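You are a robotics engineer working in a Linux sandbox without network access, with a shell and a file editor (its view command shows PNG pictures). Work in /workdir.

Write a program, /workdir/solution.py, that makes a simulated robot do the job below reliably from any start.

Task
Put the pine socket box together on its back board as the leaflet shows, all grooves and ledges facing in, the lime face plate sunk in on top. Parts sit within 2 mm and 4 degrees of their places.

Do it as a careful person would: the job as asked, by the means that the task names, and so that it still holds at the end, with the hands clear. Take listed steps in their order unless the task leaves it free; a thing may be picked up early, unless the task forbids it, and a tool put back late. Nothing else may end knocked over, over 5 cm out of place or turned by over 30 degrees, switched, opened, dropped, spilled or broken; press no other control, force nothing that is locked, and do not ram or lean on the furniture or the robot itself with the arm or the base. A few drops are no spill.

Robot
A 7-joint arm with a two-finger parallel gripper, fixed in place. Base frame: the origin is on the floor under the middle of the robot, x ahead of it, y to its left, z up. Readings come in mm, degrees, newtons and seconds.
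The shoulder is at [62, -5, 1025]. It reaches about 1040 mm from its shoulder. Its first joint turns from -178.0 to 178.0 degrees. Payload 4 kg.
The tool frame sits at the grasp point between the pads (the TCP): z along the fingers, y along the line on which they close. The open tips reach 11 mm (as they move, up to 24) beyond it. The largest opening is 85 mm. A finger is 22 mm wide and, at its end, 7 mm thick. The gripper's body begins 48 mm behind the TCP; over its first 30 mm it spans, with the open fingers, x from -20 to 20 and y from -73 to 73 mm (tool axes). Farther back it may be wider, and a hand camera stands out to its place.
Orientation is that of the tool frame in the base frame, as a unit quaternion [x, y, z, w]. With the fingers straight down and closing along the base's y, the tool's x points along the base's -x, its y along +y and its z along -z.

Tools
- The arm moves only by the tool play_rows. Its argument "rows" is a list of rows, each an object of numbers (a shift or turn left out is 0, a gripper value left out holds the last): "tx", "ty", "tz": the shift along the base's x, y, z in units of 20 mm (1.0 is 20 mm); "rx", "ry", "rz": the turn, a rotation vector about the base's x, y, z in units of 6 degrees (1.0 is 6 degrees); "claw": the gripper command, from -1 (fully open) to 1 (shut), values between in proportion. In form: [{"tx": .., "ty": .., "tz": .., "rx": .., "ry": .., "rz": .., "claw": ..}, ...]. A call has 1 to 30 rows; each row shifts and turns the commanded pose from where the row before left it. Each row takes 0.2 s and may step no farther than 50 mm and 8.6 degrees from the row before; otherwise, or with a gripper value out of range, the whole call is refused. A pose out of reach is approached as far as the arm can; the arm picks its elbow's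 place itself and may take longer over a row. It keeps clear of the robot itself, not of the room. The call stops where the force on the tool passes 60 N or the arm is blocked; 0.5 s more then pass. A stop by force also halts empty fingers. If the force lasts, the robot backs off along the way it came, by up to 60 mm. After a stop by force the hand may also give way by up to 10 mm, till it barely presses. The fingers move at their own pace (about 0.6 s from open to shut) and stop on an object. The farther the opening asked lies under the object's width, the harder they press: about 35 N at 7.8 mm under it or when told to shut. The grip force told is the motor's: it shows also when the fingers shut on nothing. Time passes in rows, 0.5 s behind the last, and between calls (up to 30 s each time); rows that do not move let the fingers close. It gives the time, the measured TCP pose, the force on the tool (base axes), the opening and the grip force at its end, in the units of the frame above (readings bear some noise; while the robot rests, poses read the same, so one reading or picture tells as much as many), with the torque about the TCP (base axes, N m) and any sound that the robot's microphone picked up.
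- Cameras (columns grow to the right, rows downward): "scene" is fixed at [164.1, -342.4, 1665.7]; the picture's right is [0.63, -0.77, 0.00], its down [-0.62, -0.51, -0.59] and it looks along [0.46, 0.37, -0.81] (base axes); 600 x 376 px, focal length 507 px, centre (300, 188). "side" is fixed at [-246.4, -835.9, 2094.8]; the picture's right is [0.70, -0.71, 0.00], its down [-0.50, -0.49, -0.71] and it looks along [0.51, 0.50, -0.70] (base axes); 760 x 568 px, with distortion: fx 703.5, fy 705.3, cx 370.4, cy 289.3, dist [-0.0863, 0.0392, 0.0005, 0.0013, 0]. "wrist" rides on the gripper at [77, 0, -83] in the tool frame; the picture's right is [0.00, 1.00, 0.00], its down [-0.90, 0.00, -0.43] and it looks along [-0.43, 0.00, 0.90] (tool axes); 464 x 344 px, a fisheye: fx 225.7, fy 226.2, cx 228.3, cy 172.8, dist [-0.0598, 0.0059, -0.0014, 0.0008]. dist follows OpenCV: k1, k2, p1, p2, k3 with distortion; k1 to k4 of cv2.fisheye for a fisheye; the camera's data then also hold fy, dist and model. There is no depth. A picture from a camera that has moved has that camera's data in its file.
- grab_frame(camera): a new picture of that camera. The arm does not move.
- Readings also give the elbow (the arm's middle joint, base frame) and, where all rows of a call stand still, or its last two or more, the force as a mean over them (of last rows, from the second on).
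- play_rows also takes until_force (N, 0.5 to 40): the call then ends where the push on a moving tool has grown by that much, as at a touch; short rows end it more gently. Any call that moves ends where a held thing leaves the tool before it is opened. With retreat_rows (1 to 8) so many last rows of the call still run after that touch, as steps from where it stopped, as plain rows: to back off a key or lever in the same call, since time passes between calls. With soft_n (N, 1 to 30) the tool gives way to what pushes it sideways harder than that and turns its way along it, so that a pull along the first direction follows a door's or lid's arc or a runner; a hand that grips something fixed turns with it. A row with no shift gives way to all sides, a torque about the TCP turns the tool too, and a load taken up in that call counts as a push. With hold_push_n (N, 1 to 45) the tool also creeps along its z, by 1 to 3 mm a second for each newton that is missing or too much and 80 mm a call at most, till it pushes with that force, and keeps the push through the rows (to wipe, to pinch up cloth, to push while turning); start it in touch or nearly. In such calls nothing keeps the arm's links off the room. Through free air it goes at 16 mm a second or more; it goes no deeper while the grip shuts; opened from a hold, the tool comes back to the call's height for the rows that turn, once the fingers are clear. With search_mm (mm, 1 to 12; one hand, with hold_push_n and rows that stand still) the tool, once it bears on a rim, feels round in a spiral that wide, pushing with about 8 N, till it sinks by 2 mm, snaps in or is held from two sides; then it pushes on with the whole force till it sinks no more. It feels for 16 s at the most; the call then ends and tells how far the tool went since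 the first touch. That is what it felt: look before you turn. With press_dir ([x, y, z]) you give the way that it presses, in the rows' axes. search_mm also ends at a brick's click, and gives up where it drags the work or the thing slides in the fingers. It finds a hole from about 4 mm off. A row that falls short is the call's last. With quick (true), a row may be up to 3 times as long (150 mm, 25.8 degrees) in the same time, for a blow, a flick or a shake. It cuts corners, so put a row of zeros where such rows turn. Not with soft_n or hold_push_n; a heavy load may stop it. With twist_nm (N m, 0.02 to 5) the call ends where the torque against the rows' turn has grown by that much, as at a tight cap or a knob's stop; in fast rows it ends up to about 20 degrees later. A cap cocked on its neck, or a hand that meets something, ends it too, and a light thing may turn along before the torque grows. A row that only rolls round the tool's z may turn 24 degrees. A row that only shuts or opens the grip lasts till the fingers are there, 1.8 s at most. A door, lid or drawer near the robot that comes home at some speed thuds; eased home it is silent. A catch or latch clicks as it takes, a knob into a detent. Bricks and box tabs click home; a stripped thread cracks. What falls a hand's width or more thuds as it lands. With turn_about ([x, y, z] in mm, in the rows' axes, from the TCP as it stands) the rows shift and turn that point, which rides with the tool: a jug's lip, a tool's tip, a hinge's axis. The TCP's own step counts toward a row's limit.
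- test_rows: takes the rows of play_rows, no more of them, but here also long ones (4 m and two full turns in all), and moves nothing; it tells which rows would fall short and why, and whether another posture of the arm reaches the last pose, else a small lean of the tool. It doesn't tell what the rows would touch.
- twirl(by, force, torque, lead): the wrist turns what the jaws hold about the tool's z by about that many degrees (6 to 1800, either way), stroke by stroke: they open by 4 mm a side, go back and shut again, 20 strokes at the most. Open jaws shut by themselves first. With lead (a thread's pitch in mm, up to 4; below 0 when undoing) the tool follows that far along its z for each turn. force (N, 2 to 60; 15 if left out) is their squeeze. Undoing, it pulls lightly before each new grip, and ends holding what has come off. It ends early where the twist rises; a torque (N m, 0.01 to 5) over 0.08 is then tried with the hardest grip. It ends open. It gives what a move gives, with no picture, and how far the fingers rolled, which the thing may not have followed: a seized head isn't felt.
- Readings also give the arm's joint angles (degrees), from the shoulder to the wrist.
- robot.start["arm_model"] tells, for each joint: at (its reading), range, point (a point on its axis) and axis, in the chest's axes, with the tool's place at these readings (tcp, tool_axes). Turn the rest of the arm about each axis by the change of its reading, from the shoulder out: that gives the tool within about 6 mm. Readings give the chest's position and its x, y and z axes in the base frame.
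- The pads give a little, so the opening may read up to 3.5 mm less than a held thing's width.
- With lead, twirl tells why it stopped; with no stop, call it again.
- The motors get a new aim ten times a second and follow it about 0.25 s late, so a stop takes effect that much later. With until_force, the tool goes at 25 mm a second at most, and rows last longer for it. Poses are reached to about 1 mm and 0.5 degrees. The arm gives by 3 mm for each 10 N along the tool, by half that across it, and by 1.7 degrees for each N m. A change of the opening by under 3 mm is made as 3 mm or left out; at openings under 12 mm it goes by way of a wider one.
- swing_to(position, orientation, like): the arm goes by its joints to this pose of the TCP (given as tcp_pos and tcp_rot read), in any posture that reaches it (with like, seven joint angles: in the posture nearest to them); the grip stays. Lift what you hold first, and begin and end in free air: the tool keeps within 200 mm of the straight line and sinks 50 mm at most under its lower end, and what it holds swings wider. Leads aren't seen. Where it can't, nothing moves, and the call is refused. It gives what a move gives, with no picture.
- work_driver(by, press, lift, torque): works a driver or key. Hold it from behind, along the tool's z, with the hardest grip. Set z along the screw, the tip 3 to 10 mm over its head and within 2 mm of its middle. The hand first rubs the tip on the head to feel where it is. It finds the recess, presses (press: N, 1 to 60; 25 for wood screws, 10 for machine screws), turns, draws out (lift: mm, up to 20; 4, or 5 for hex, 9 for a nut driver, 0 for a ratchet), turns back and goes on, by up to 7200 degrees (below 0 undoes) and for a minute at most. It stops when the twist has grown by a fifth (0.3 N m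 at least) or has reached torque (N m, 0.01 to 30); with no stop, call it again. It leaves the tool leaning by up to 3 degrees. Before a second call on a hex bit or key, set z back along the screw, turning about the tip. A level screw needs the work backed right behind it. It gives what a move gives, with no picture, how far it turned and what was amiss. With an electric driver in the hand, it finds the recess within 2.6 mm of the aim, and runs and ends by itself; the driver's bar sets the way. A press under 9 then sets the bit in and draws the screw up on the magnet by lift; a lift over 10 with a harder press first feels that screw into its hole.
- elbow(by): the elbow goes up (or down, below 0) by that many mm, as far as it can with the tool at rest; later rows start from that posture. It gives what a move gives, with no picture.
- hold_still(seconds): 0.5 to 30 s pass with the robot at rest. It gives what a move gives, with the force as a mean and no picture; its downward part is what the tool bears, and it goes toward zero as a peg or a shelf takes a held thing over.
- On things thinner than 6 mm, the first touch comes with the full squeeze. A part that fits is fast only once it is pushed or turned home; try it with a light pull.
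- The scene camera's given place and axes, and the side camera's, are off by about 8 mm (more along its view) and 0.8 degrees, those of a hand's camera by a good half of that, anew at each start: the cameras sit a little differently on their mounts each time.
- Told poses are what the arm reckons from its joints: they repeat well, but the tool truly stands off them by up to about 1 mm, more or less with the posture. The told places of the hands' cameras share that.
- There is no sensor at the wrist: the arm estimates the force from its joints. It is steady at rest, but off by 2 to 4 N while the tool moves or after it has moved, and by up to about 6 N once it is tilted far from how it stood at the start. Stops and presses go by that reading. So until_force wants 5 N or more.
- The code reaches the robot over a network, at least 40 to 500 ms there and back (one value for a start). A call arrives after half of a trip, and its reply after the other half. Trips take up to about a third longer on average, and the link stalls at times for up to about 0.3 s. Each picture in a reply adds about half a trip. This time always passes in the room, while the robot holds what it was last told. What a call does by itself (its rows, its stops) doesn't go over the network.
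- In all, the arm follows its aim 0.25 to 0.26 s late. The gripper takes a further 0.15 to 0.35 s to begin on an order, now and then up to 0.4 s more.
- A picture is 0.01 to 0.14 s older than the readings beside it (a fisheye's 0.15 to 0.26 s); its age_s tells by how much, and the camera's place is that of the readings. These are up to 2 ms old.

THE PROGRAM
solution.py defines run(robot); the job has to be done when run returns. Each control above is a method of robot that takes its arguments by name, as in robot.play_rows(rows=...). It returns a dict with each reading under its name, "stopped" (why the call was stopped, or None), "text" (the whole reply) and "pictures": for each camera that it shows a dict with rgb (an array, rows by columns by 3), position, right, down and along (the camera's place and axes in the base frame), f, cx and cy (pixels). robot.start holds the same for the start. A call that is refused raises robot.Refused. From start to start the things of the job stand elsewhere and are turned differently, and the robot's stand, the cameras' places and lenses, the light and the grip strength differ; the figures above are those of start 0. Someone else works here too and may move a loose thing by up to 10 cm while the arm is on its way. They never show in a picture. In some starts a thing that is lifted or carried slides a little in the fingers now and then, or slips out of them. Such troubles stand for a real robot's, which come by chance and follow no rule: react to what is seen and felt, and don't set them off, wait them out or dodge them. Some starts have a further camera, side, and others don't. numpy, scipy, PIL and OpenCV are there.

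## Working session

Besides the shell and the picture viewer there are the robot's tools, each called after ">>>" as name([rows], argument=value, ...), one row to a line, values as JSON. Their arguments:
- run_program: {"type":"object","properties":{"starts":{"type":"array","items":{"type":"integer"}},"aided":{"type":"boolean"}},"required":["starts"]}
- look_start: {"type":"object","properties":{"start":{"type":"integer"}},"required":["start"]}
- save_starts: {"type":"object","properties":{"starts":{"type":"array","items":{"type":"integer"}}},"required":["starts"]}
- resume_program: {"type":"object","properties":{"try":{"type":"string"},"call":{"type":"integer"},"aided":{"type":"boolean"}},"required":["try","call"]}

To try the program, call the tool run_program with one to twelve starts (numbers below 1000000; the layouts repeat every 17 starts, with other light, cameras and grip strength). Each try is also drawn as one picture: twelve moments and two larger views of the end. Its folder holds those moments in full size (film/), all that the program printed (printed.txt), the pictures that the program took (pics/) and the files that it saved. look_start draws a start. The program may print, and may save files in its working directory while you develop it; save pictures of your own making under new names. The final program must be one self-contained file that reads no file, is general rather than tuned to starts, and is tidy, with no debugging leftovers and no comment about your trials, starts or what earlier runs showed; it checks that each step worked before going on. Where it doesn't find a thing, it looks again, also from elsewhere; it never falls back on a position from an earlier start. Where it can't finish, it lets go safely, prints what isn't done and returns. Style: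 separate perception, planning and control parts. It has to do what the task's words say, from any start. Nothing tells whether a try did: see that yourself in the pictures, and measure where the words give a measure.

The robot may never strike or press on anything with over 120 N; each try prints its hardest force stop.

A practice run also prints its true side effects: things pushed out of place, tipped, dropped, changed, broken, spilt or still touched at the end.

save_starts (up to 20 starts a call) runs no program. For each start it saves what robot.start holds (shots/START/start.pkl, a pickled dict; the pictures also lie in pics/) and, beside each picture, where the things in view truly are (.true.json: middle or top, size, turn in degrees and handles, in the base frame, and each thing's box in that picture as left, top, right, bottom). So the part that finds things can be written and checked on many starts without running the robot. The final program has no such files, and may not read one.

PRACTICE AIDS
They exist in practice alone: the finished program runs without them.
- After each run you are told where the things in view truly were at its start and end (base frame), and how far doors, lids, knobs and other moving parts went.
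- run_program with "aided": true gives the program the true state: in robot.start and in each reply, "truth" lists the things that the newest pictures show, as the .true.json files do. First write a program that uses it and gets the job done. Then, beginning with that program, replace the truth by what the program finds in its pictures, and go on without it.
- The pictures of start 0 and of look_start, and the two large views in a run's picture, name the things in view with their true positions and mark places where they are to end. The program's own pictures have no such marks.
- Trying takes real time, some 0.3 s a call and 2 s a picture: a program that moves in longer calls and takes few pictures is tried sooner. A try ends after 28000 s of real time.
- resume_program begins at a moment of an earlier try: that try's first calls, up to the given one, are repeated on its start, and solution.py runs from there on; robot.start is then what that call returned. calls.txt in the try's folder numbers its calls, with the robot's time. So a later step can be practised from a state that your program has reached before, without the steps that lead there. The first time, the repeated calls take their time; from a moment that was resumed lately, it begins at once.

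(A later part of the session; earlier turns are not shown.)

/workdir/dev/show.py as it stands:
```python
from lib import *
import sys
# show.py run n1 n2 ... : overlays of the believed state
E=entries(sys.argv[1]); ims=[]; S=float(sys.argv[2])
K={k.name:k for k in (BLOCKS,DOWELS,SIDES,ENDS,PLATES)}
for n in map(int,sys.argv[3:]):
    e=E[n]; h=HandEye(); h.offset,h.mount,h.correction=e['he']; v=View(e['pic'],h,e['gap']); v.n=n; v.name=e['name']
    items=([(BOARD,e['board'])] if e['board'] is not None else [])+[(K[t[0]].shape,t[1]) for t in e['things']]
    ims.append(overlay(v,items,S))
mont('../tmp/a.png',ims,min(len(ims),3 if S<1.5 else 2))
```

View /workdir/tmp/a.png

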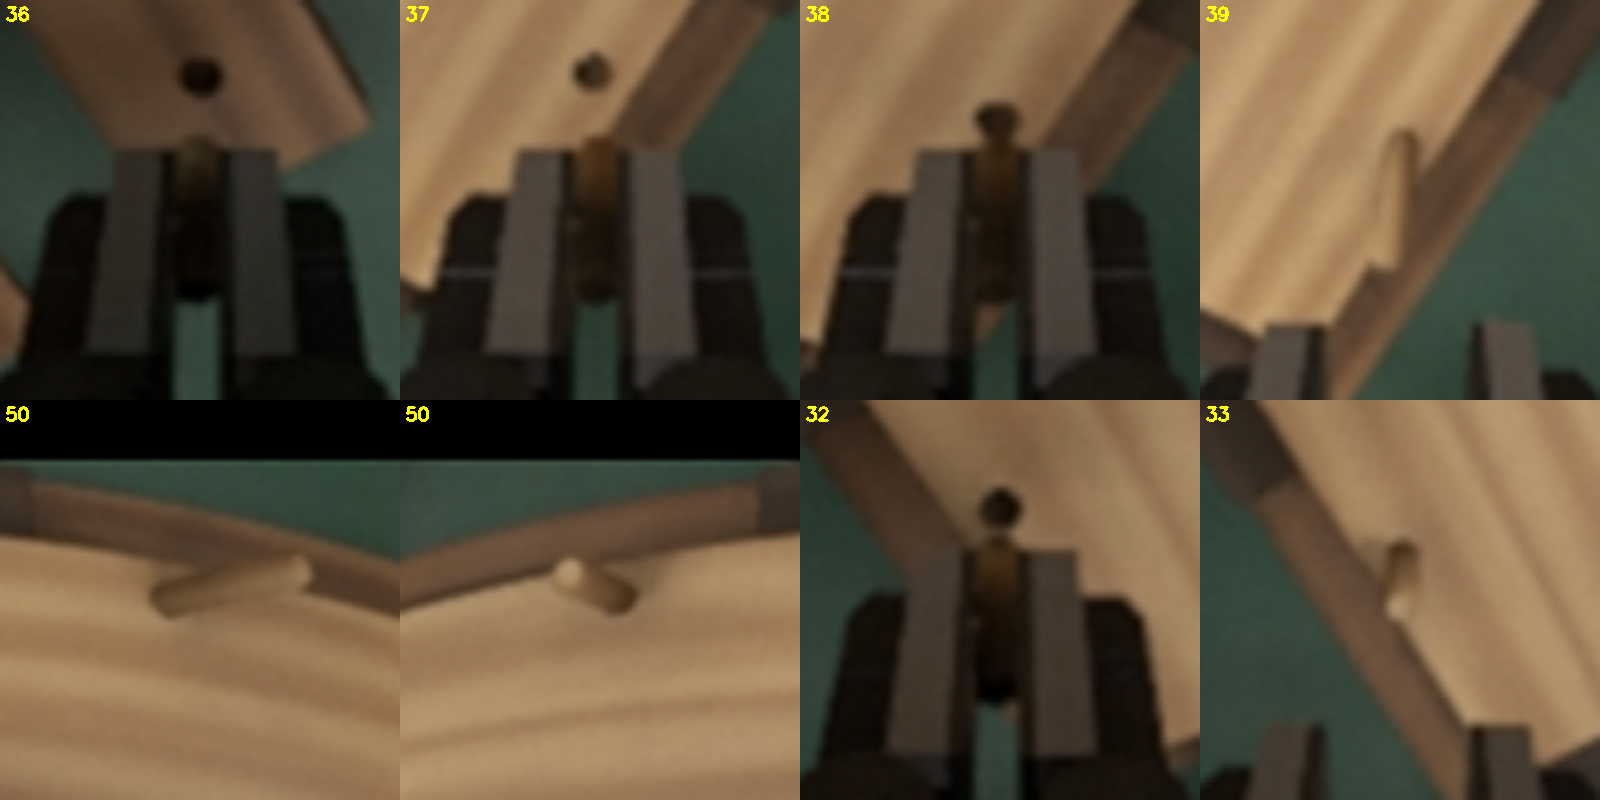

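```bash
cd /workdir/dev; python3 show.py 027_start75 1.3 52 53 60 83 85 86 87 91 93; awk '/MOUNT long side #518/{p=1} p' ../runs/027_start75/log.txt | cut -c1-200 | grep -vE "^    find|home_in|^  spot|^  hold" | head -70
```

```text
MOUNT long side #518 t=978 q=[-6. 59. 13. 48. -6. 92. 15.]
  pick #524 cost 1.5 w14/38 low False final True at [ 694.01 -282.32  783.98  165.75    0.      0.01]
    #526 t=996 5 {'until_force': 8} p=[ 694.2 -282.4  788.3] F=[ 0.  -1.8  2.2] gap=38.1  
  box [ 0. -0.  0. -0.] 0.49/272
  box [ 0. -0.  0. -0.] 0.48/255
    #546 t=1023 10 {'until_force': 5} p=[704.6 -88.6 816.8] F=[-0.4 -0.6  1.6] gap=14.0  
    #547 t=1027 16 {'until_force': 6} p=[704.5 -88.3 799.4] F=[-1.  -1.3  3.2] gap=14.0 stopped in row 16: the force on the tool changed by as much as was asked; the commanded pose now lies on the r 
  down -1.2 [-0.19  0.11 -1.24  0.08 -0.05  0.01]
  lower True [-0.19  0.11 -1.24  0.08 -0.05  0.01]
  release [   0.19  -33.11   18.76 -179.92   -0.05    0.01] [-1.  -1.3  3.2]
  box [ 0. -0.  0. -0.] 0.49/707
  seated True v94 [ 0.07  0.5   0.72  0.67 -0.21 -0.33] 0.86/632 0.86/632 0.63/510 
MOUNT end piece #558 t=1043 q=[-20.  30.  -1.  96. -21.  42.  63.]
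  pick #580 cost 1.2 w12/36 low False final True at [587.27  64.15 784.02  56.78  -0.     0.01]
    #582 t=1088 5 {'until_force': 8} p=[586.8  64.2 787.4] F=[ 0.2 -0.2  3.2] gap=36.4  
  box [ 0.2   0.02  0.   -0.35] 0.56/705
  box [-0.04 -0.06  0.    0.04] 0.59/675
    #601 t=1114 10 {'until_force': 5} p=[ 670.6 -165.7  838.5] F=[ 0.9 -0.2  2.9] gap=12.0  
    #602 t=1121 28 {'until_force': 6} p=[ 670.5 -166.   803.3] F=[-1.1 -0.7  3.2] gap=12.0 stopped in row 28: the force on the tool changed by as much as was asked; the commanded pose now lies on the 
  down -0.2 [ 0.3   0.33 -0.21  0.28  0.05  0.05]
  lower True [ 0.3   0.33 -0.21  0.28  0.05  0.05]
  release [-92.33   0.3   19.79  90.28   0.05   0.05] [-1.1 -0.7  3.2]
  box [-0.54  1.33  0.    0.87] 0.54/1123
  seated True v105 [-0.36 -0.29  0.91  0.37  0.17 -0.68] 0.89/243 0.89/243 0.54/182 
MOUNT end piece #612 t=1134 q=[-20.  44.  -5.  82.   4.  54.  74.]
  pick #619 cost 1.9 w12/36 low False final True at [617.25 189.8  783.88 -80.81   8.     0.  ]
    #621 t=1149 5 {'until_force': 8} p=[617.1 189.1 788.2] F=[-1.2 -0.2  2. ] gap=36.1  
  box [-0.27  0.16 -0.    0.03] 0.70/758
  box [-0.52 -0.24 -0.   -0.05] 0.75/652
    #640 t=1177 10 {'until_force': 5} p=[666.4  17.7 833.7] F=[-0.3 -0.6  2.4] gap=12.0  
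    #641 t=1183 28 {'until_force': 6} p=[666.6  17.3 799. ] F=[ 0.2 -0.4  3.3] gap=12.0 stopped in row 27: the force on the tool changed by as much as was asked; the commanded pose now lies on the r 
  down 0.0 [ 0.05 -0.05  0.04 -0.    0.14  0.  ]
  lower True [ 0.05 -0.05  0.04 -0.    0.14  0.  ]
  release [ 91.95  -0.05  20.04 -90.     0.14   0.  ] [ 0.2 -0.4  3.3]
  box [ 0.23 -0.37 -0.   -0.41] 0.66/1147
  seated True v112 [-0.79 -0.08  0.96 -0.19  0.17  0.31] 0.86/246 0.86/246 0.43/215 
MOUNT face plate #651 t=1196 q=[ 13.  42.  20.  88. -17.  53. -48.]
  pick #657 cost 1.8 w22/36 low False final True at [ 530.09  230.57  772.72 -167.51   -0.      0.  ]
    #659 t=1212 5 {'until_force': 8} p=[530.  229.9 776.2] F=[ 0.1 -0.3  2.5] gap=35.6  
!! Setback #667 v116 t=1221 the face plate has left the fingers
  RECOVER #667 held None gap 0.0 None
    #668 t=1222 12 {} p=[529.7 231.  802.3] F=[-0.5  0.1  0.5] gap=0.0 stopped in row 1: the held thing left the tool; the commanded pose is now the measured one 
MOUNT face plate #668 t=1222 q=[ 27.  44.   1.  89.  -1.  47. -13.]
  SEEK face plate #668 v116
    hunt face plate v116x4 0.76 [522.81 268.15 753.8  101.93  -0.     0.  ] 
  FOUND [522.81 268.15 753.8  -78.07   0.    -0.  ] 
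  pick #690 cost 1.8 w22/36 low False final True at [ 516.33  297.47  772.72 -168.16   -0.      0.  ]
    #692 t=1272 5 {'until_force': 8} p=[517.  297.2 776.4] F=[-1.2  0.1  2.9] gap=35.6  
  box [0.31 0.07 0.   0.03] 0.85/572
  box [-0.22  0.25  0.    0.04] 0.86/446
    #713 t=1305 24 {'until_force': 10} p=[669.3 -44.9 813. ] F=[-0.1  0.   1.2] gap=21.3  
    #714 t=1307 6 {'until_force': 6} p=[669.7 -44.7 812.2] F=[-0.4  0.1  1.5] gap=21.3 stopped in row 5: the force on the tool changed by as much as was asked; the commanded pose now lies on the ro 
  down 0.1 [-0.53 -0.25  0.06 -0.   -0.25 -0.28]
  lower True [-0.53 -0.25  0.06 -0.   -0.25 -0.28]
  release [-0.53 -0.25 39.06 -0.   -0.25 -0.28] [-0.4  0.1  1.5]
  box [ 0.25 -0.18 -0.    0.1 ] 0.62/928
  seated True v126 [-0.54  0.07  0.1  -0.36  0.01  0.17] 0.74/741 0.74/741 
END calls 724 views 127 t=1320 real 910 cpu 223 elb 36 q3 77
```

View /workdir/tmp/a.png

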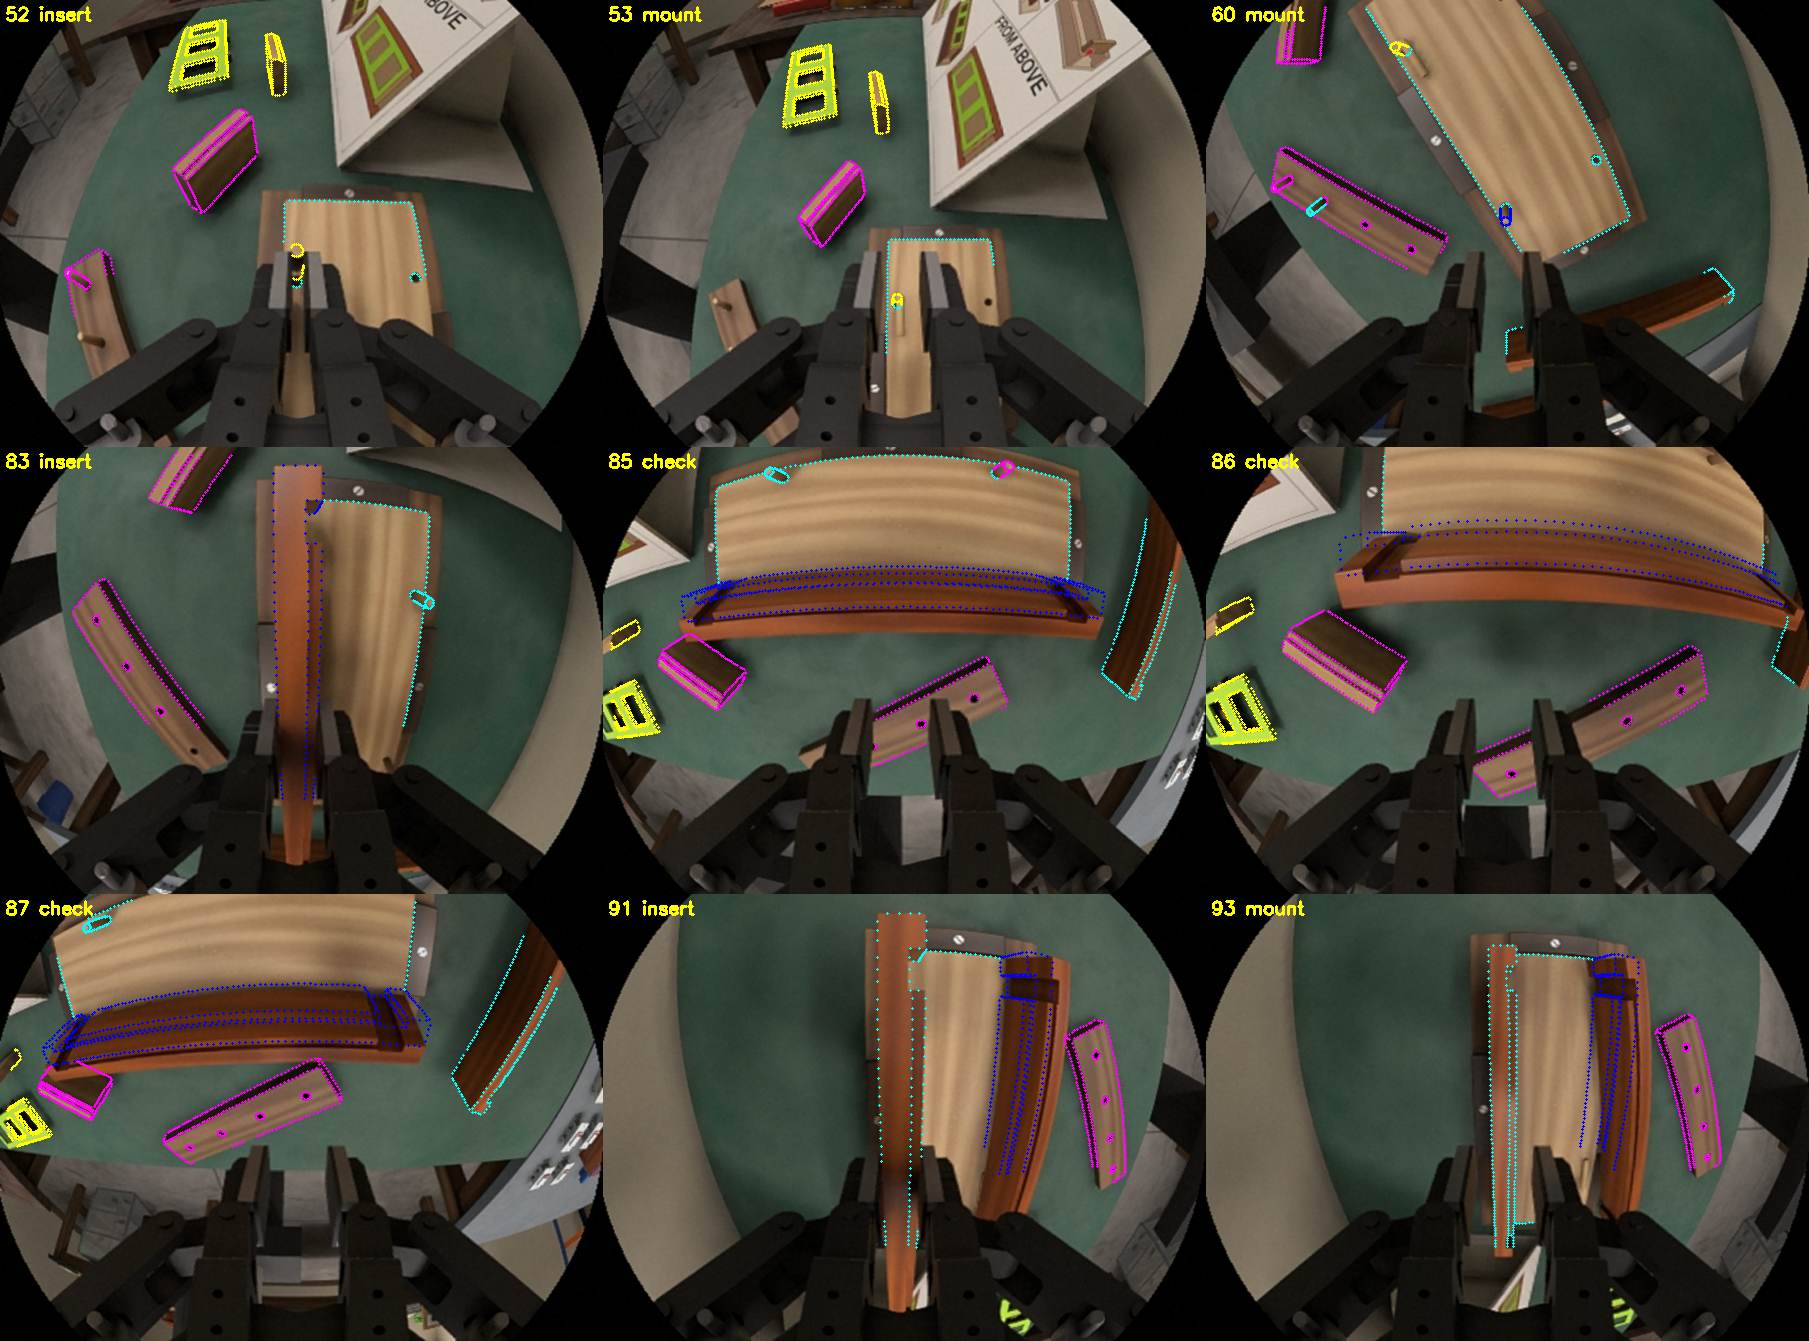

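```bash
cd /workdir; cat src/b_fit.py; sed -n 1,214p src/c_find.py
```

```text
# ======================================================================
# Perception: pictures, and fitting shapes to their edges
# ======================================================================

class HandEye:
    """Relates the hand camera's told pose to the tool.

    told pose = offset * tool * mount, and true pose = tool * mount * correction.
    """

    def __init__(self):
        self.pairs = []
        self.offset, self.mount, self.correction = np.eye(4), np.eye(4), np.eye(4)

    def solve(self):
        """Offset and mount from the recorded pairs of tool pose and told camera pose."""
        tools, cameras = (np.array(side) for side in zip(*self.pairs))
        design = np.vstack([np.c_[np.eye(3)[:, :2], T[:3, :3]] for T in tools] + [0.05 * np.eye(5)[:2]])
        values = np.linalg.lstsq(design, np.r_[(cameras - tools)[:, :3, 3].ravel(), 0, 0], rcond=None)[0]
        self.offset, self.mount = pose(*values[:2]), pose(*values[2:])
        self.mount[:3, :3] = Rotation.from_matrix((inv(tools) @ cameras)[:, :3, :3]).mean().as_matrix()


class View:
    """A picture from the hand camera, with its fisheye lens and its told pose."""

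    def __init__(self, data, hand_eye, gap):
        self.hand_eye, self.gap = hand_eye, gap
        self.image = np.asarray(data["rgb"], np.float32)
        self.told = pose(*data["position"])
        axes = np.column_stack([data["right"], data["down"], data["along"]])
        self.told[:3, :3] = Rotation.from_matrix(axes).as_matrix()
        self.focal = np.array([data["f"], data.get("fy", data["f"])])
        self.centre = np.array([data["cx"], data["cy"]])
        self.dist = np.r_[data.get("dist", ()), np.zeros(4)]

    @cached_property
    def classes(self):
        return colour_classes(self.image)

    @property
    def uncorrected(self):
        return inv(self.hand_eye.offset) @ self.told

    @property
    def camera(self):
        return self.uncorrected @ self.hand_eye.correction

    @property
    def tool(self):
        return self.uncorrected @ inv(self.hand_eye.mount)

    def project(self, points):
        """Pixels of points given in the camera's frame."""
        k, radius = self.dist, np.hypot(points[..., 0], points[..., 1]) + 1e-9
        angle = np.arctan2(radius, points[..., 2])
        a2 = angle * angle
        scale = angle * (1 + a2 * (k[0] + a2 * (k[1] + a2 * (k[2] + a2 * k[3])))) / radius
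        return points[..., :2] * scale[..., None] * self.focal + self.centre

    def pixels(self, points):
        return self.project(apply(inv(self.camera), points))

    def rays(self, pixels):
        """The directions, in the base frame, in which some pixels look."""
        xy, angles = (pixels - self.centre) / self.focal, np.linspace(0, 1.5, 300)
        radii = (self.project(np.c_[np.sin(angles), 0 * angles, np.cos(angles)]) - self.centre) / self.focal
        angle = np.interp(norm(xy, axis=1), radii[:, 0], angles)[:, None]
        return np.hstack([unit(xy) * np.sin(angle), np.cos(angle)]) @ self.camera[:3, :3].T

    def inside(self, pixels, margin=3):
        height, width = self.image.shape[:2]
        return (np.all((pixels > margin) & (pixels < [width - 1 - margin, height - 1 - margin]), -1)
                & (norm(pixels - self.centre, axis=-1) < 0.49 * width - margin))

    def unblocked(self, points, others=()):
        """Which points neither the hand nor the other things (shape, pose) hide."""
        eye = self.camera[:3, 3]
        blockers = [(finger_shadow(self.gap), self.tool)]
        blockers += [(grown(shape.boxes, 0.2), T) for shape, T in others]
        free = np.ones(len(points), bool)
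        for boxes, T in blockers:
            free &= ~hidden_by(boxes, apply(inv(T), eye), apply(inv(T), points))
        return free


def sample(image, pixels, interpolation=cv2.INTER_LINEAR):
    pixels = pixels.astype(np.float32)
    return cv2.remap(image, pixels[..., 0], pixels[..., 1], interpolation)


class EdgeProbes:
    """Colour gradients across a shape's edges where one view should show them."""

    STEP = 0.25

    def __init__(self, view, shape, T, others, reach):
        self.view = view
        to_camera = inv(view.camera) @ T
        points, directions = shape.outline(inv(to_camera)[:3, 3])
        pixels = view.project(apply(to_camera, points))
        tangents = view.project(apply(to_camera, points + directions)) - pixels
        keep = view.inside(pixels, 4) & (norm(tangents, axis=1) > 0.15) & view.unblocked(apply(T, points), others)
        self.points, self.pixels, tangents = points[keep], pixels[keep], unit(tangents[keep])
        self.normals = tangents[:, ::-1] * [1, -1]
        self.offsets = np.arange(-reach - 1, reach + 1.01, self.STEP)
        self.strength = np.zeros((len(self.points), len(self.offsets)))
        if keep.any():
            lines = self.pixels[:, None] + self.offsets[None, :, None] * self.normals[:, None]
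            colours = sum(sample(view.image, lines + k * tangents[:, None], cv2.INTER_CUBIC) for k in (-1, 0, 1)) / 3
            slope = ndimage.gaussian_filter1d(colours, 2, axis=1, order=1, mode="nearest") / self.STEP
            self.strength = norm(slope, axis=2) * view.inside(lines, 2)

    def moved(self, to_camera):
        """How far each edge point moves along its normal at another camera-from-part pose."""
        return ((self.view.project(apply(to_camera, self.points)) - self.pixels) * self.normals).sum(1)

    def nearest(self, reach):
        """Offset and strength of the likeliest edge on each probe."""
        g, rows = self.strength, np.arange(len(self.points))
        peak = np.zeros(g.shape, bool)
        peak[:, 3:-3] = (g[:, 3:-3] > g[:, 2:-4]) & (g[:, 3:-3] >= g[:, 4:-2])
        merit = peak * np.sqrt(g) * np.exp(-0.5 * (self.offsets / (0.8 * reach)) ** 2)
        best = np.clip(merit.argmax(1), 1, len(self.offsets) - 2)
        before, top, after = g[rows, best - 1], g[rows, best], g[rows, best + 1]
        fine = np.clip(0.5 * (before - after) / np.minimum(before - 2 * top + after, -1e-6), -1, 1)
        return self.offsets[best] + self.STEP * fine, top * (merit[rows, best] > 0)


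@dataclass
class Fit:
    pose: np.ndarray
    support: float  # share of the expected edge points that the pictures show
    count: int      # number of expected edge points


EDGE_FLOOR = 4.0


def adjust(probe, to_camera, sigma, reaches):
    """Robust Gauss-Newton on edge distances.

    probe(x, reach) makes the probes at the values x; to_camera(x, view) is the part's pose in that camera.
    sigma is how far each value may be from zero.
    """
    x = np.zeros(len(sigma))
    for reach in reaches:
        rows, misses, strengths = [], [], []
        for probes in probe(x, reach):
            offset, strength = probes.nearest(reach)
            steps = x + 0.01 * np.eye(len(x))
            rows.append(np.column_stack([probes.moved(to_camera(s, probes.view)) / 0.01 for s in steps]))
            misses.append(offset)
            strengths.append(strength)
        J, miss, strength = np.vstack(rows), np.concatenate(misses), np.concatenate(strengths)
        trust = np.minimum(strength / 20, 1) * (strength > EDGE_FLOOR) / 0.6 ** 2
        step = np.zeros(len(x))
        for _ in range(6):
            weight = trust / (1 + ((miss - J @ step) / max(0.35, reach / 4)) ** 2)
            normal = J.T @ (J * weight[:, None]) + np.diag(1 / np.square(sigma))
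            step = np.linalg.solve(normal, J.T @ (weight * miss) - x / np.square(sigma))
        x = x + step
    agree = np.exp(-0.5 * ((miss - J @ step) / 0.7) ** 2) * np.clip(strength / EDGE_FLOOR - 0.5, 0, 1)
    return x, (float(agree.mean()) if len(agree) else 0.0), len(agree)


def search_pose(shape, T, views, span, others=()):
    """The best match on a grid of poses within +-span (a twist in the part's frame) round T."""
    axes = np.flatnonzero(span)
    for shrink in (1.0, 0.3):
        moves = []
        for view in views:
            probes = EdgeProbes(view, shape, T, others, 0)
            moves.append(np.column_stack([probes.moved(inv(view.camera) @ T @ twist(0.01 * np.eye(6)[a])) / 0.01
                                          for a in axes]))
        if not sum(map(len, moves)):
            break
        extent = np.percentile(np.abs(np.vstack(moves)), 90, axis=0) * np.array(span)[axes] * shrink
        counts = np.clip(np.ceil(extent / 1.2), 1, 4 if len(axes) > 3 else 9).astype(int)
        grid = np.array(list(itertools.product(*[np.linspace(-1, 1, 2 * n + 1) for n in counts])))
        trials = grid * np.array(span)[axes] * shrink
        score = -0.03 * sum(map(len, moves)) * np.square(grid).mean(1)
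        width = 1 + 2 * int(max(extent / counts) / 2 / EdgeProbes.STEP)
        for view, J in zip(views, moves):
            reach = int(min(extent.sum(), 45)) + 2
            probes = EdgeProbes(view, shape, T, others, reach)
            merit = ndimage.maximum_filter1d(probes.strength / (probes.strength + 15), width, axis=1)
            index = np.rint((trials @ J.T - probes.offsets[0]) / EdgeProbes.STEP).astype(int)
            score += merit[np.arange(len(J)), np.clip(index, 0, len(probes.offsets) - 1)].sum(1)
        best = np.zeros(6)
        best[axes] = trials[score.argmax()]
        T = T @ twist(best)
    return T


def fit_pose(shape, T, views, sigma, others=(), span=None):
    """Fit a shape to the views, starting at T; sigma and span are twists in the part's frame."""
    start = T if span is None else search_pose(shape, T, views, span, others)
    x, support, count = adjust(
        lambda x, reach: [EdgeProbes(v, shape, start @ twist(x), others, reach) for v in views],
        lambda x, view: inv(view.camera) @ start @ twist(x), np.array(sigma, float), (3, 2, 1.5, 1.5))
    return Fit(start @ twist(x), support, count)


def calibrate(hand_eye, board, views, height_known):
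    """Refine the hand camera's mount and the board's pose together from views at several turns of the hand.

    The board is first fitted in each view alone; how these fits differ gives a first value of the camera's shift.
    """
    hand_eye.solve()
    sigma = np.array([20, 20, 0.02 if height_known else 20, 0.02, 0.02, 5, 5, 5, 3, 0.8, 0.8, 0.8])
    fits = [fit_pose(BOARD, board, [view], (6, 6, 6, 1, 1, 2), span=(16, 16, 8, 0, 0, 2)) for view in views]
    weights = np.repeat([fit.support ** 6 for fit in fits], 3)
    design = np.vstack([np.c_[np.eye(3), -view.camera[:3, :3]] for view in views]) * weights[:, None]
    seen = np.concatenate([(fit.pose - board)[:3, 3] for fit in fits]) * weights
    shifts = np.linalg.solve(design.T @ design + np.diag(1 / np.square(sigma[[0, 1, 2, 6, 7, 8]])), design.T @ seen)
    board = shifted(board, *shifts[:3]) @ pose(yaw=np.median([yaw_of(inv(board) @ fit.pose) for fit in fits]))
    before = hand_eye.correction @ pose(*shifts[3:])

    def probe(x, reach):
        hand_eye.correction = before @ twist(x[6:])
        return [EdgeProbes(v, BOARD, board @ twist(x[:6]), (), reach) for v in views]

    x, support, count = adjust(
        probe, lambda x, view: inv(view.uncorrected @ before @ twist(x[6:])) @ board @ twist(x[:6]),
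        sigma, (6, 4, 3, 2, 2, 1.5, 1.5))
    hand_eye.correction = before @ twist(x[6:])
    return Fit(board @ twist(x[:6]), support, count)
# ======================================================================
# Perception: finding things on the table by colour and outline
# ======================================================================

GREEN, TAN, RED, LIME, WHITE, ANY = range(6)
WORKSPACE = (150, -900), (1150, 900)


def ramp(value, zero, one):
    return np.clip((value - zero) / (one - zero), 0, 1)


def colour_classes(image):
    """How much each pixel looks like the table, pale wood, red wood, the face plate and paper.

    The table's green serves as the white balance.
    """
    logs = np.log(image + 5)
    red, blue = logs[..., 0] - logs[..., 1], logs[..., 2] - logs[..., 1]
    table = (red < -0.14) & (blue < -0.03) & (blue > -0.42) & (image[..., 1] > 30)
    level = 100.0
    if table.mean() > 0.02:
        red, blue = red - np.median(red[table]) - 0.26, blue - np.median(blue[table]) - 0.14
        level = np.median(image[..., 1][table])
    green = ramp(red, -0.07, -0.15) * ramp(blue, 0.0, -0.05) * ramp(blue, -0.55, -0.4)
    return np.dstack([
        green,
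        ramp(red, -0.02, 0.08) * ramp(red, 0.42, 0.32) * ramp(blue, -0.08, -0.16),
        ramp(red, 0.24, 0.36),
        ramp(blue, -0.4, -0.6) * ramp(red, 0.1, 0.0),
        ramp(abs(red), 0.16, 0.1) * ramp(abs(blue + 0.04), 0.16, 0.1) * ramp(image[..., 1] / level, 1.3, 1.6),
        1 - green,
    ]).astype(np.float32)


class Overview:
    """Bird's-eye maps of the colour classes, made from several views."""

    def __init__(self, views, low, high, cell=2.0, others=()):
        self.views, self.cell, self.others = views, cell, others
        self.grid = np.dstack(np.meshgrid(*(np.arange(a, b, cell) for a, b in zip(low, high))))

    def layer(self, z):
        """On a level plane: the mean classes, the most green that any view shows, and the number of views."""
        points = np.dstack([self.grid, np.full(self.grid.shape[:2], z)])
        coarse = points[1::3, 1::3]
        total, green, count = 0.0, 0.0, 0
        for view in self.views:
            pixels = view.pixels(points)
            free = view.unblocked(coarse.reshape(-1, 3), self.others).reshape(coarse.shape[:2])
            free = cv2.resize(free.astype(np.uint8), points.shape[1::-1], interpolation=cv2.INTER_NEAREST)
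            seen = view.inside(pixels) & (free > 0)
            classes = sample(view.classes, pixels) * seen[..., None]
            total, green, count = total + classes, np.maximum(green, classes[..., GREEN]), count + seen
        return total / np.maximum(count, 1)[..., None], green, count

    def matches(self, heights, colour, inside, around, yaws):
        """Yields (score, pose), best first, where a stencil has the colour inside it and bare table around it.

        inside and around are masks at 1 mm a pixel, about their middle. The thing fills all the given heights.
        """
        classes, greens, counts = zip(*(self.layer(z) for z in heights))
        seen = (np.min(counts, 0) > 0).astype(np.float32)
        filled = np.prod([0.7 * c[..., colour] + 0.3 * c[..., ANY] for c in classes], 0) ** (2 / len(heights))
        bare = 0.2 + 0.8 * np.max(greens, 0)
        side = 2 * int(norm(inside.shape) / self.cell / 2) + 1
        best, best_yaw = np.zeros(bare.shape), np.zeros(bare.shape)
        for yaw in yaws:
            turn = cv2.getRotationMatrix2D(tuple((np.array(inside.shape[::-1]) - 1) / 2), -yaw, 1 / self.cell)
            turn[:, 2] += (side - np.array(inside.shape[::-1])) / 2
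            score = 1.0
            for layer, mask in ((filled, inside), (bare, around)):
                kernel = cv2.warpAffine(cv2.blur(mask.astype(np.float32), (2, 2)), turn, (side, side))
                total, share = (cv2.filter2D(values.astype(np.float32), -1, kernel / kernel.sum(),
                                             borderType=cv2.BORDER_CONSTANT) for values in (layer * seen, seen))
                score = score * total / np.maximum(0.9 * share + 0.1, 0.6)
            best_yaw[score > best] = yaw
            best = np.maximum(best, score)
        while best.max() > 0.15:
            cell = np.unravel_index(best.argmax(), best.shape)
            T = pose(*self.grid[cell], heights[0], best_yaw[cell])
            yield best[cell], T
            local = (self.grid - self.grid[cell]) @ T[:2, :2]
            best[np.all(abs(local) < np.array(inside.shape[::-1]) / 2, 2)] = 0


def stencil(boxes, margin):
    """Masks of the boxes' footprint and of a band that runs round it at the margin."""
    half = np.ceil(np.abs(boxes).max(0)[[1, 3]] + margin + 6)
    x, y = np.meshgrid(*(np.arange(-h, h + 1) for h in half))
    inside = np.any([(x >= b[0]) & (x <= b[1]) & (y >= b[2]) & (y <= b[3]) for b in boxes], 0)
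    distance = ndimage.distance_transform_edt(~inside)
    return inside, (distance > margin) & (distance <= margin + 5)


def table_height(views):
    """The height at which the views agree best on where the green top is."""
    overview = Overview(views, *WORKSPACE, 8.0)

    def agreement(z):
        classes, _, seen = overview.layer(z)
        green = classes[..., GREEN] * (seen > 1)
        return np.square(green).sum() / (green.sum() + 1)

    rough = max(np.arange(600.0, 881.0, 20.0), key=agreement)
    return max(rough + np.arange(-15.0, 16.0, 5.0), key=agreement)


def find_table(views, z):
    """The green top as (shape, pose), or None; its x runs away from the robot."""
    overview = Overview(views, *WORKSPACE, 4.0)
    green = ndimage.binary_opening(overview.layer(z)[0][..., GREEN] > 0.3, iterations=3)
    labels, count = ndimage.label(ndimage.binary_dilation(green, iterations=9))
    if not count:
        return None
    cells = overview.grid[green & (labels == 1 + np.bincount(labels.ravel())[1:].argmax())]
    middle, _, yaw = cv2.minAreaRect(cells.astype(np.float32))
    T = pose(*middle, z, (yaw + 45) % 90 - 45)
    x, y = abs((cells - middle) @ T[:2, :2]).max(0)
    return Shape("table", [[-x, x, -y, y, -60, 0]], None, None), T


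def find_board(overview, z):
    """The pose of the board in its jig, on a table of about that height, or None."""
    for score, T in itertools.islice(overview.matches([z], ANY, *stencil(JIG.boxes, 3), range(0, 180, 2)), 1):
        T = search_pose(BOARD, shifted(T, z=5), overview.views, (8, 8, 14, 0, 0, 2))
        if score > 0.6:
            return fit_pose(BOARD, T, overview.views, (5, 5, 8, 0.05, 0.05, 3)).pose
    return None


def find_leaflet(overview, z):
    """The poses of the leaflet's face and of its back, from the foot of the white face; none if there is none."""
    x, y = np.meshgrid(np.arange(-230, 231), np.arange(-20, 21))
    paper = (abs(x) < 208) & (y > 2) & (y < 14)
    table = (abs(x) < 225) & (y < -4) & (y > -14) | (abs(x) > 216) & (abs(y) < 10)
    for score, foot in itertools.islice(overview.matches([z], WHITE, paper, table, range(0, 360, 2)), 1):
        if score > 0.5:
            half = pose(z=LEAFLET.high[2])
            face = fit_pose(LEAFLET, foot @ pose(roll=-LEAFLET_LEAN) @ half, overview.views,
                            (5, 3, 0.3, 0.02, 0.02, 0.02), span=(8, 0, 0, 0, 0, 0)).pose
            return [face, face @ half @ pose(roll=2 * LEAFLET_LEAN) @ inv(half)]
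    return []


def clearest(views, shape, T, others, count):
    """The views that show most of a thing, and from nearest."""
    points = apply(T, shape.filling)

    def worth(view):
        share = (view.inside(view.pixels(points)) & view.unblocked(points, others)).mean()
        return share / norm(view.camera[:3, 3] - T[:3, 3])

    return sorted(views, key=worth, reverse=True)[:count]


def likeness(kind, fit, views, others):
    """From 0 to 1: how well the outline and the colour in the views bear out a thing of this kind."""
    points, shares = apply(fit.pose, kind.shape.filling), []
    for view in views:
        pixels = view.pixels(points)
        seen = view.inside(pixels) & view.unblocked(points, others)
        shares.append(sample(view.classes, pixels[None])[0, seen, kind.colour])
    shares = np.concatenate(shares)
    if len(shares) < 0.25 * len(points) or fit.count < 12:
        return 0.0
    return fit.support * min(1.0, shares.mean() / 0.7)


def fit_lying(kind, T, views, others, span=5.0):
    """Fit a thing near T. If it lies level, it can only shift sideways and turn about the vertical."""
    turn = np.degrees(span / max(kind.shape.high))
    if face_of(T) is None:
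        return fit_pose(kind.shape, T, views, (3, 3, 3, 3, 3, 3), others, span=(span, span, span, 0, 0, 0))
    upward = np.round(abs(T[2, :3]))
    fit = fit_pose(kind.shape, T, views, np.r_[np.where(upward, 0.3, 4), np.where(upward, 5, 0.02)], others,
                   np.r_[span * (1 - upward), turn * upward])
    return Fit(at_height(fit.pose, T[2, 3]), fit.support, fit.count)


def best_fit(kind, T, views, others, turns=(), span=5.0):
    """(likeness, pose) of a thing near T, which may also be shifted along its length or turned by one of turns."""
    def trial(start, reach):
        fit = fit_lying(kind, start, views, others, reach)
        return likeness(kind, fit, views, others), fit.pose

    best = trial(T, span)
    shifts = [pose(x) for x in (-24, -12, 12, 24)] if kind.shape is SIDE and abs(T[2, 0]) < 0.7 else []
    for moves, reach, lead in ((turns, 2.0, 0.0), (shifts, 6.5, 0.02), (turns if shifts else (), 2.0, 0.0)):
        rival = max((trial(best[1] @ move, reach) for move in moves), key=lambda match: match[0], default=best)
        best = rival if rival[0] > best[0] + lead else best
    return best


def find_things(kind, rest, views, region, others, count, turns=()):
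    """(likeness, pose) of things of a kind, best first, apart from each other and from the other things.

    rest is the pose in which such a thing would lie over the origin.
    """
    boxes = turned(kind.shape.boxes, rest)
    top, bottom = boxes[:, 5].max(), boxes[:, 4].min()
    overview = Overview(views, *region, others=others)
    yaws = np.arange(0, 180, np.clip(200 / boxes[:, :4].max(), 2, 10))
    proposals = overview.matches([top - 1, (top + 3 * bottom) / 4], kind.colour, *stencil(boxes, 2.5), yaws)
    found = []
    for _, T in itertools.islice(proposals, count + 2):
        T = at_height(T, 0) @ rest
        found.append(best_fit(kind, T, clearest(views, kind.shape, T, others, 4), others, turns, 7.0))
    taken, kept = [(shape.hull, T) for shape, T in others if shape not in (PLATE_REST, JIG)], []
    for score, T in sorted(found, key=lambda match: -match[0]):
        if Solids([(kind.shape.hull, T)]).gap_to(Solids(taken)) > -3:
            taken.append((kind.shape.hull, T))
            kept.append((score, T))
    return kept
```

```bash
cd /workdir; cat src/c_hunt.py; ls runs | tr '\n' ' '; df -h . | tail -1
```

```text
# ======================================================================
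# Perception: finding a thing that has fallen, however it lies
# ======================================================================

def edge_layers(image, faint, clear):
    """How clearly each pixel lies on an edge, in one layer for each of eight directions."""
    slope = (cv2.Sobel(image, -1, 1, 0) + 1j * cv2.Sobel(image, -1, 0, 1)) / 8
    doubled = np.square(slope).sum(2, keepdims=True)
    aligned = (-doubled * np.exp(-0.25j * np.pi * np.arange(8))).real / (abs(doubled) + 1e-6)
    return ramp(aligned, 0.3, 0.85) * ramp(np.sqrt(abs(doubled)), faint, clear)


class Novelty:
    """The edges in a view that border on one colour and that the known things don't account for.

    Its maps have half the picture's resolution.
    """

    def __init__(self, view, colour, others):
        self.view, self.eye = view, view.camera[:3, 3]
        rows, columns = np.array(view.image.shape[:2]) // 2
        pixels = 2 * np.indices((columns, rows)).T.reshape(-1, 2) + 0.5
        rays, depths = view.rays(pixels), []
        for boxes, T in [(shape.boxes, T) for shape, T in others] + [(finger_shadow(view.gap), view.tool)]:
            enter, leave = crossings(boxes, apply(inv(T), self.eye)[None], rays @ T[:3, :3])
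            depths.append(np.where((enter > 0) & (leave > enter), enter, 900).min(1))
        self.depth = (np.min(depths, 0) * view.inside(pixels)).reshape(rows, columns)
        busy = np.array([shape is LEAFLET for shape, _ in others] + [True])[np.argmin(depths, 0)]
        plain = ndimage.binary_erosion(~busy.reshape(rows, columns) & (self.depth % 900 > 0), iterations=2)

        known = edge_layers(np.dstack(np.gradient(self.depth)), 0.1, 0.3)
        for shape, T in others:
            probes = EdgeProbes(view, shape, T, others, 0) if shape.name != "table" else None
            if probes is not None:
                column, row = (probes.pixels / 2 + 0.25).astype(int).T
                marks = np.zeros(known.shape, bool)
                marks[row, column, self.layer(probes.normals[:, ::-1] * [1, -1])] = True
                known = np.maximum(known, ndimage.maximum_filter(marks, 3, mode="wrap"))
        self.open = (1 - known) * plain[..., None]
        self.colour = cv2.resize(view.classes[..., colour], (columns, rows), interpolation=cv2.INTER_AREA)
        edges = edge_layers(cv2.GaussianBlur(view.image, (0, 0), 0.7), 6, 22)[:2 * rows, :2 * columns]
        self.edges = (edges.reshape(rows, 2, columns, 2, -1).mean((1, 3)) * self.open
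                      * ndimage.maximum_filter(self.colour, 5)[..., None]).astype(np.float32)

    @staticmethod
    def layer(run):
        return np.rint(np.arctan2(run[..., 1], run[..., 0]) * 8 / np.pi).astype(int) % 8

    def spread(self, radius):
        """The edge maps, with each edge reaching about that many cells to its sides."""
        wide = ndimage.maximum_filter(self.edges, (2 * radius + 1, 2 * radius + 1, 1))
        return ndimage.gaussian_filter(wide, (0.6 * radius, 0.6 * radius, 0))

    def cells(self, points):
        """Row and column of some points, and whether nothing known hides them."""
        cell = np.clip(self.view.pixels(points) / 2 + 0.25, 0, np.array(self.depth.shape[::-1]) - 1).astype(int)
        row, column = cell[..., 1], cell[..., 0]
        return row, column, norm(points - self.eye, axis=-1) < self.depth[row, column] + 3

    def tally(self, shape, poses, edges):
        """For each pose, sums over the hull's silhouette and over the inside: borne out, in sight, and in all."""
        def placed(points):
            return np.einsum("nij,...j->n...i", poses[:, :3, :3], points) + poses[:, :3, 3].reshape(
                -1, *[1] * (points.ndim - 1), 3)

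        ribs, faces = shape.ribs
        eye = np.einsum("nji,nj->ni", poses[:, :3, :3], self.eye - poses[:, :3, 3])
        facing = np.hstack([eye < shape.low, eye > shape.high])
        points = placed(ribs)
        run = np.diff(self.view.pixels(points[:, :, ::3]), axis=2)
        weight = (facing[:, faces[:, 0]] ^ facing[:, faces[:, 1]])[..., None] * norm(run, axis=3) ** 0.7 * np.ones(4)
        row, column, free = self.cells(points)
        shown, telling = (layers[row, column, self.layer(run)] * free for layers in (edges, self.open))
        rim = [(weight * value).sum((1, 2)) for value in (shown, np.maximum(shown, telling), 1)]
        row, column, free = self.cells(placed(shape.filling[np.linspace(0, len(shape.filling) - 1, 14).astype(int)]))
        return np.array([rim, [(self.colour[row, column] * free).sum(1), free.sum(1), np.full(len(poses), 14)]])


class Hunt:
    """A random search, from coarse to fine, for the pose of a thing among the novel edges of some views."""

    def __init__(self, kind, views, others):
        self.shape, self.random = kind.shape, np.random.default_rng(0)
        self.novelties = [Novelty(view, kind.colour, others) for view in views]

    def scores(self, poses, radius):
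        maps, found = [novelty.spread(radius) for novelty in self.novelties], []
        for batch in np.array_split(poses, len(poses) // 2000 + 1):
            sums = sum(novelty.tally(self.shape, batch, edges) for novelty, edges in zip(self.novelties, maps))
            rim, inside = sums[:, 0] / (0.7 * sums[:, 1] + 0.3 * sums[:, 2])
            found.append((rim + 0.05) * inside)
        return np.concatenate(found)

    def scatter(self, point, radius, count):
        """Random poses over the table round a point, mostly where all views have novel edges; half of them level."""
        places = point + self.random.uniform([-radius, -radius, 1], [radius, radius, 80], (300000, 3))
        interest, witnesses = 0.0, 0.0
        for novelty in self.novelties:
            row, column, free = novelty.cells(places)
            near = ndimage.maximum_filter(novelty.edges.max(2), int(np.median(self.shape.size) * 0.7) + 1)
            interest, witnesses = interest + np.log(near[row, column] + 0.02) * free, witnesses + free
        chance = np.exp(4 * (interest - 0.5) / (witnesses + 0.5)) * (witnesses > 0) + 1e-12
        tilts = self.random.normal(size=(count, 3)) * [22, 22, 0] * self.random.choice([0, 0, 0.3, 1], (count, 1))
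        turns = (Rotation.from_rotvec(self.random.uniform(0, 180, (count, 1)) * UP, degrees=True)
                 * Rotation.from_rotvec(tilts, degrees=True))
        poses = np.array(FACES[:3])[self.random.integers(3, size=count)]
        poses[:, :3, :3] = turns.as_matrix() @ poses[:, :3, :3]
        poses[:, :3, 3] = self.random.choice(places, count, p=chance / chance.sum())
        return poses[poses[:, 2, 3] - abs(poses[:, 2, :3]) @ self.shape.high > point[2] - 8]

    def climb(self, poses, radius, keep):
        """The best of some poses, each improved by a few rounds of random steps."""
        poses = poses[np.argsort(-self.scores(poses, radius))[:keep]]
        levers = np.sqrt(self.shape.high @ self.shape.high - self.shape.high ** 2)
        for _ in range(4):
            moves = self.random.normal(size=(len(poses), 12, 6)) * (0.8 * radius + 0.8)
            moves *= self.random.choice([0, 0.5, 1.5], moves.shape)
            moves[:, 0] = 0
            steps = np.tile(np.eye(4), (moves.size // 6, 1, 1))
            steps[:, :3, :3] = Rotation.from_rotvec(moves.reshape(-1, 6)[:, 3:] / levers).as_matrix()
            steps[:, :3, 3] = moves.reshape(-1, 6)[:, :3]
            trials = poses[:, None] @ steps.reshape(-1, 12, 4, 4)
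            scores = self.scores(trials.reshape(-1, 4, 4), radius).reshape(-1, 12)
            poses = trials[np.arange(len(poses)), scores.argmax(1)]
        return poses[np.argsort(-scores.max(1))]

    def proposals(self, point, radius, count):
        """Some different poses round a point on the table that the views suggest, best first."""
        poses, kept = self.scatter(point, radius, 30000), []
        for blur, keep in ((4, 200), (2, 80), (1, 40), (0, 30)):
            poses = self.climb(poses, blur, keep)
        for T in poses:
            if all(abs(apply(nearest_alike(T, other) - other, self.shape.corners)).max() > 8 for other in kept):
                kept.append(T)
        return kept[:count]


def at_rest(shape, T, supports):
    """A fitted pose put right by what it can stand on; None if it hangs in the air or is sunk in something."""
    if isinstance(shape, Peg):
        axis = T[:3, 2] * np.copysign(1, T[2, 2])
        T = pose(*T[:3, 3], np.degrees(np.arctan2(axis[1], axis[0])), np.degrees(np.arccos(min(axis[2], 1))))
    if abs(apply(levelled(T) - T, shape.corners)).max() < 1.8:
        level = levelled(T)
        bottom = apply(level, shape.corners)[:, 2].min()
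        tops = supports.tops[Solids([(shape.hull, level)]).gaps_to(supports) < 2.5]
        T = next((shape.resting(level, top) for top in sorted(tops, key=lambda top: abs(top - bottom))
                  if abs(top - bottom) < 2.5), T)
    return T if abs(Solids([(shape.boxes, T)]).gap_to(supports)) < 3.5 else None


def find_fallen(kind, views, others, point, radius, sockets):
    """(merit, pose) of the best match for a thing anywhere round a point on the table.

    sockets are the poses in which it could have sunk into other things.
    """
    hunt, supports = Hunt(kind, views, others), Solids([(shape.boxes, T) for shape, T in others])
    matches = []
    for T in hunt.proposals(point, radius, 5):
        fits = [fit_pose(kind.shape, T @ turn, views, (3, 3, 3, 6, 6, 6), others, span=(3, 3, 3, 0, 0, 0))
                for turn in (HALF_TURNS if kind.handed else HALF_TURNS[:1])]
        fit = max(fits, key=lambda option: option.support)
        matches.append((fit, at_rest(kind.shape, fit.pose, supports), 0.0))
    for T in sockets:
        fit = fit_pose(kind.shape, shifted(T, z=kind.entry / 2), views, (1, 1, 2, 3, 3, 1), others,
                       span=(0, 0, kind.entry / 2 + 1, 0, 0, 0))
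        matches.append((fit, fit.pose, 0.05))
    return max((((likeness(kind, fit, views, others) + lead) * min(1, hunt.scores(T[None], 1)[0] / 0.3), T)
                for fit, T, lead in matches if T is not None), key=lambda match: match[0], default=(0.0, None))
002_start1 003_start0 004_start0 005_start0 006_start0 007_start0 007_start9 008_start0 011_start21 011_start24 012_start0 013_start34 013_start35 013_start36 013_start37 013_start38 013_start39 013_start40 013_start41 014_start35 015_start42 015_start43 015_start44 015_start45 015_start46 015_start47 015_start48 015_start49 016_start48 017_start44 017_start46 017_start48 017_start50 017_start51 017_start52 017_start53 017_start54 021_start46 021_start47 021_start55 021_start56 022_start55 022_start57 022_start58 022_start59 022_start60 022_start61 023_start55 023_start57 023_start58 023_start59 023_start62 023_start63 024_start59 024_start64 024_start65 024_start66 024_start67 024_start68 025_start67 026_start67 027_start69 027_start70 027_start71 027_start72 027_start73 027_start74 027_start75 027_start76 /dev/vda        252G  5.3G   76G   7% /
```

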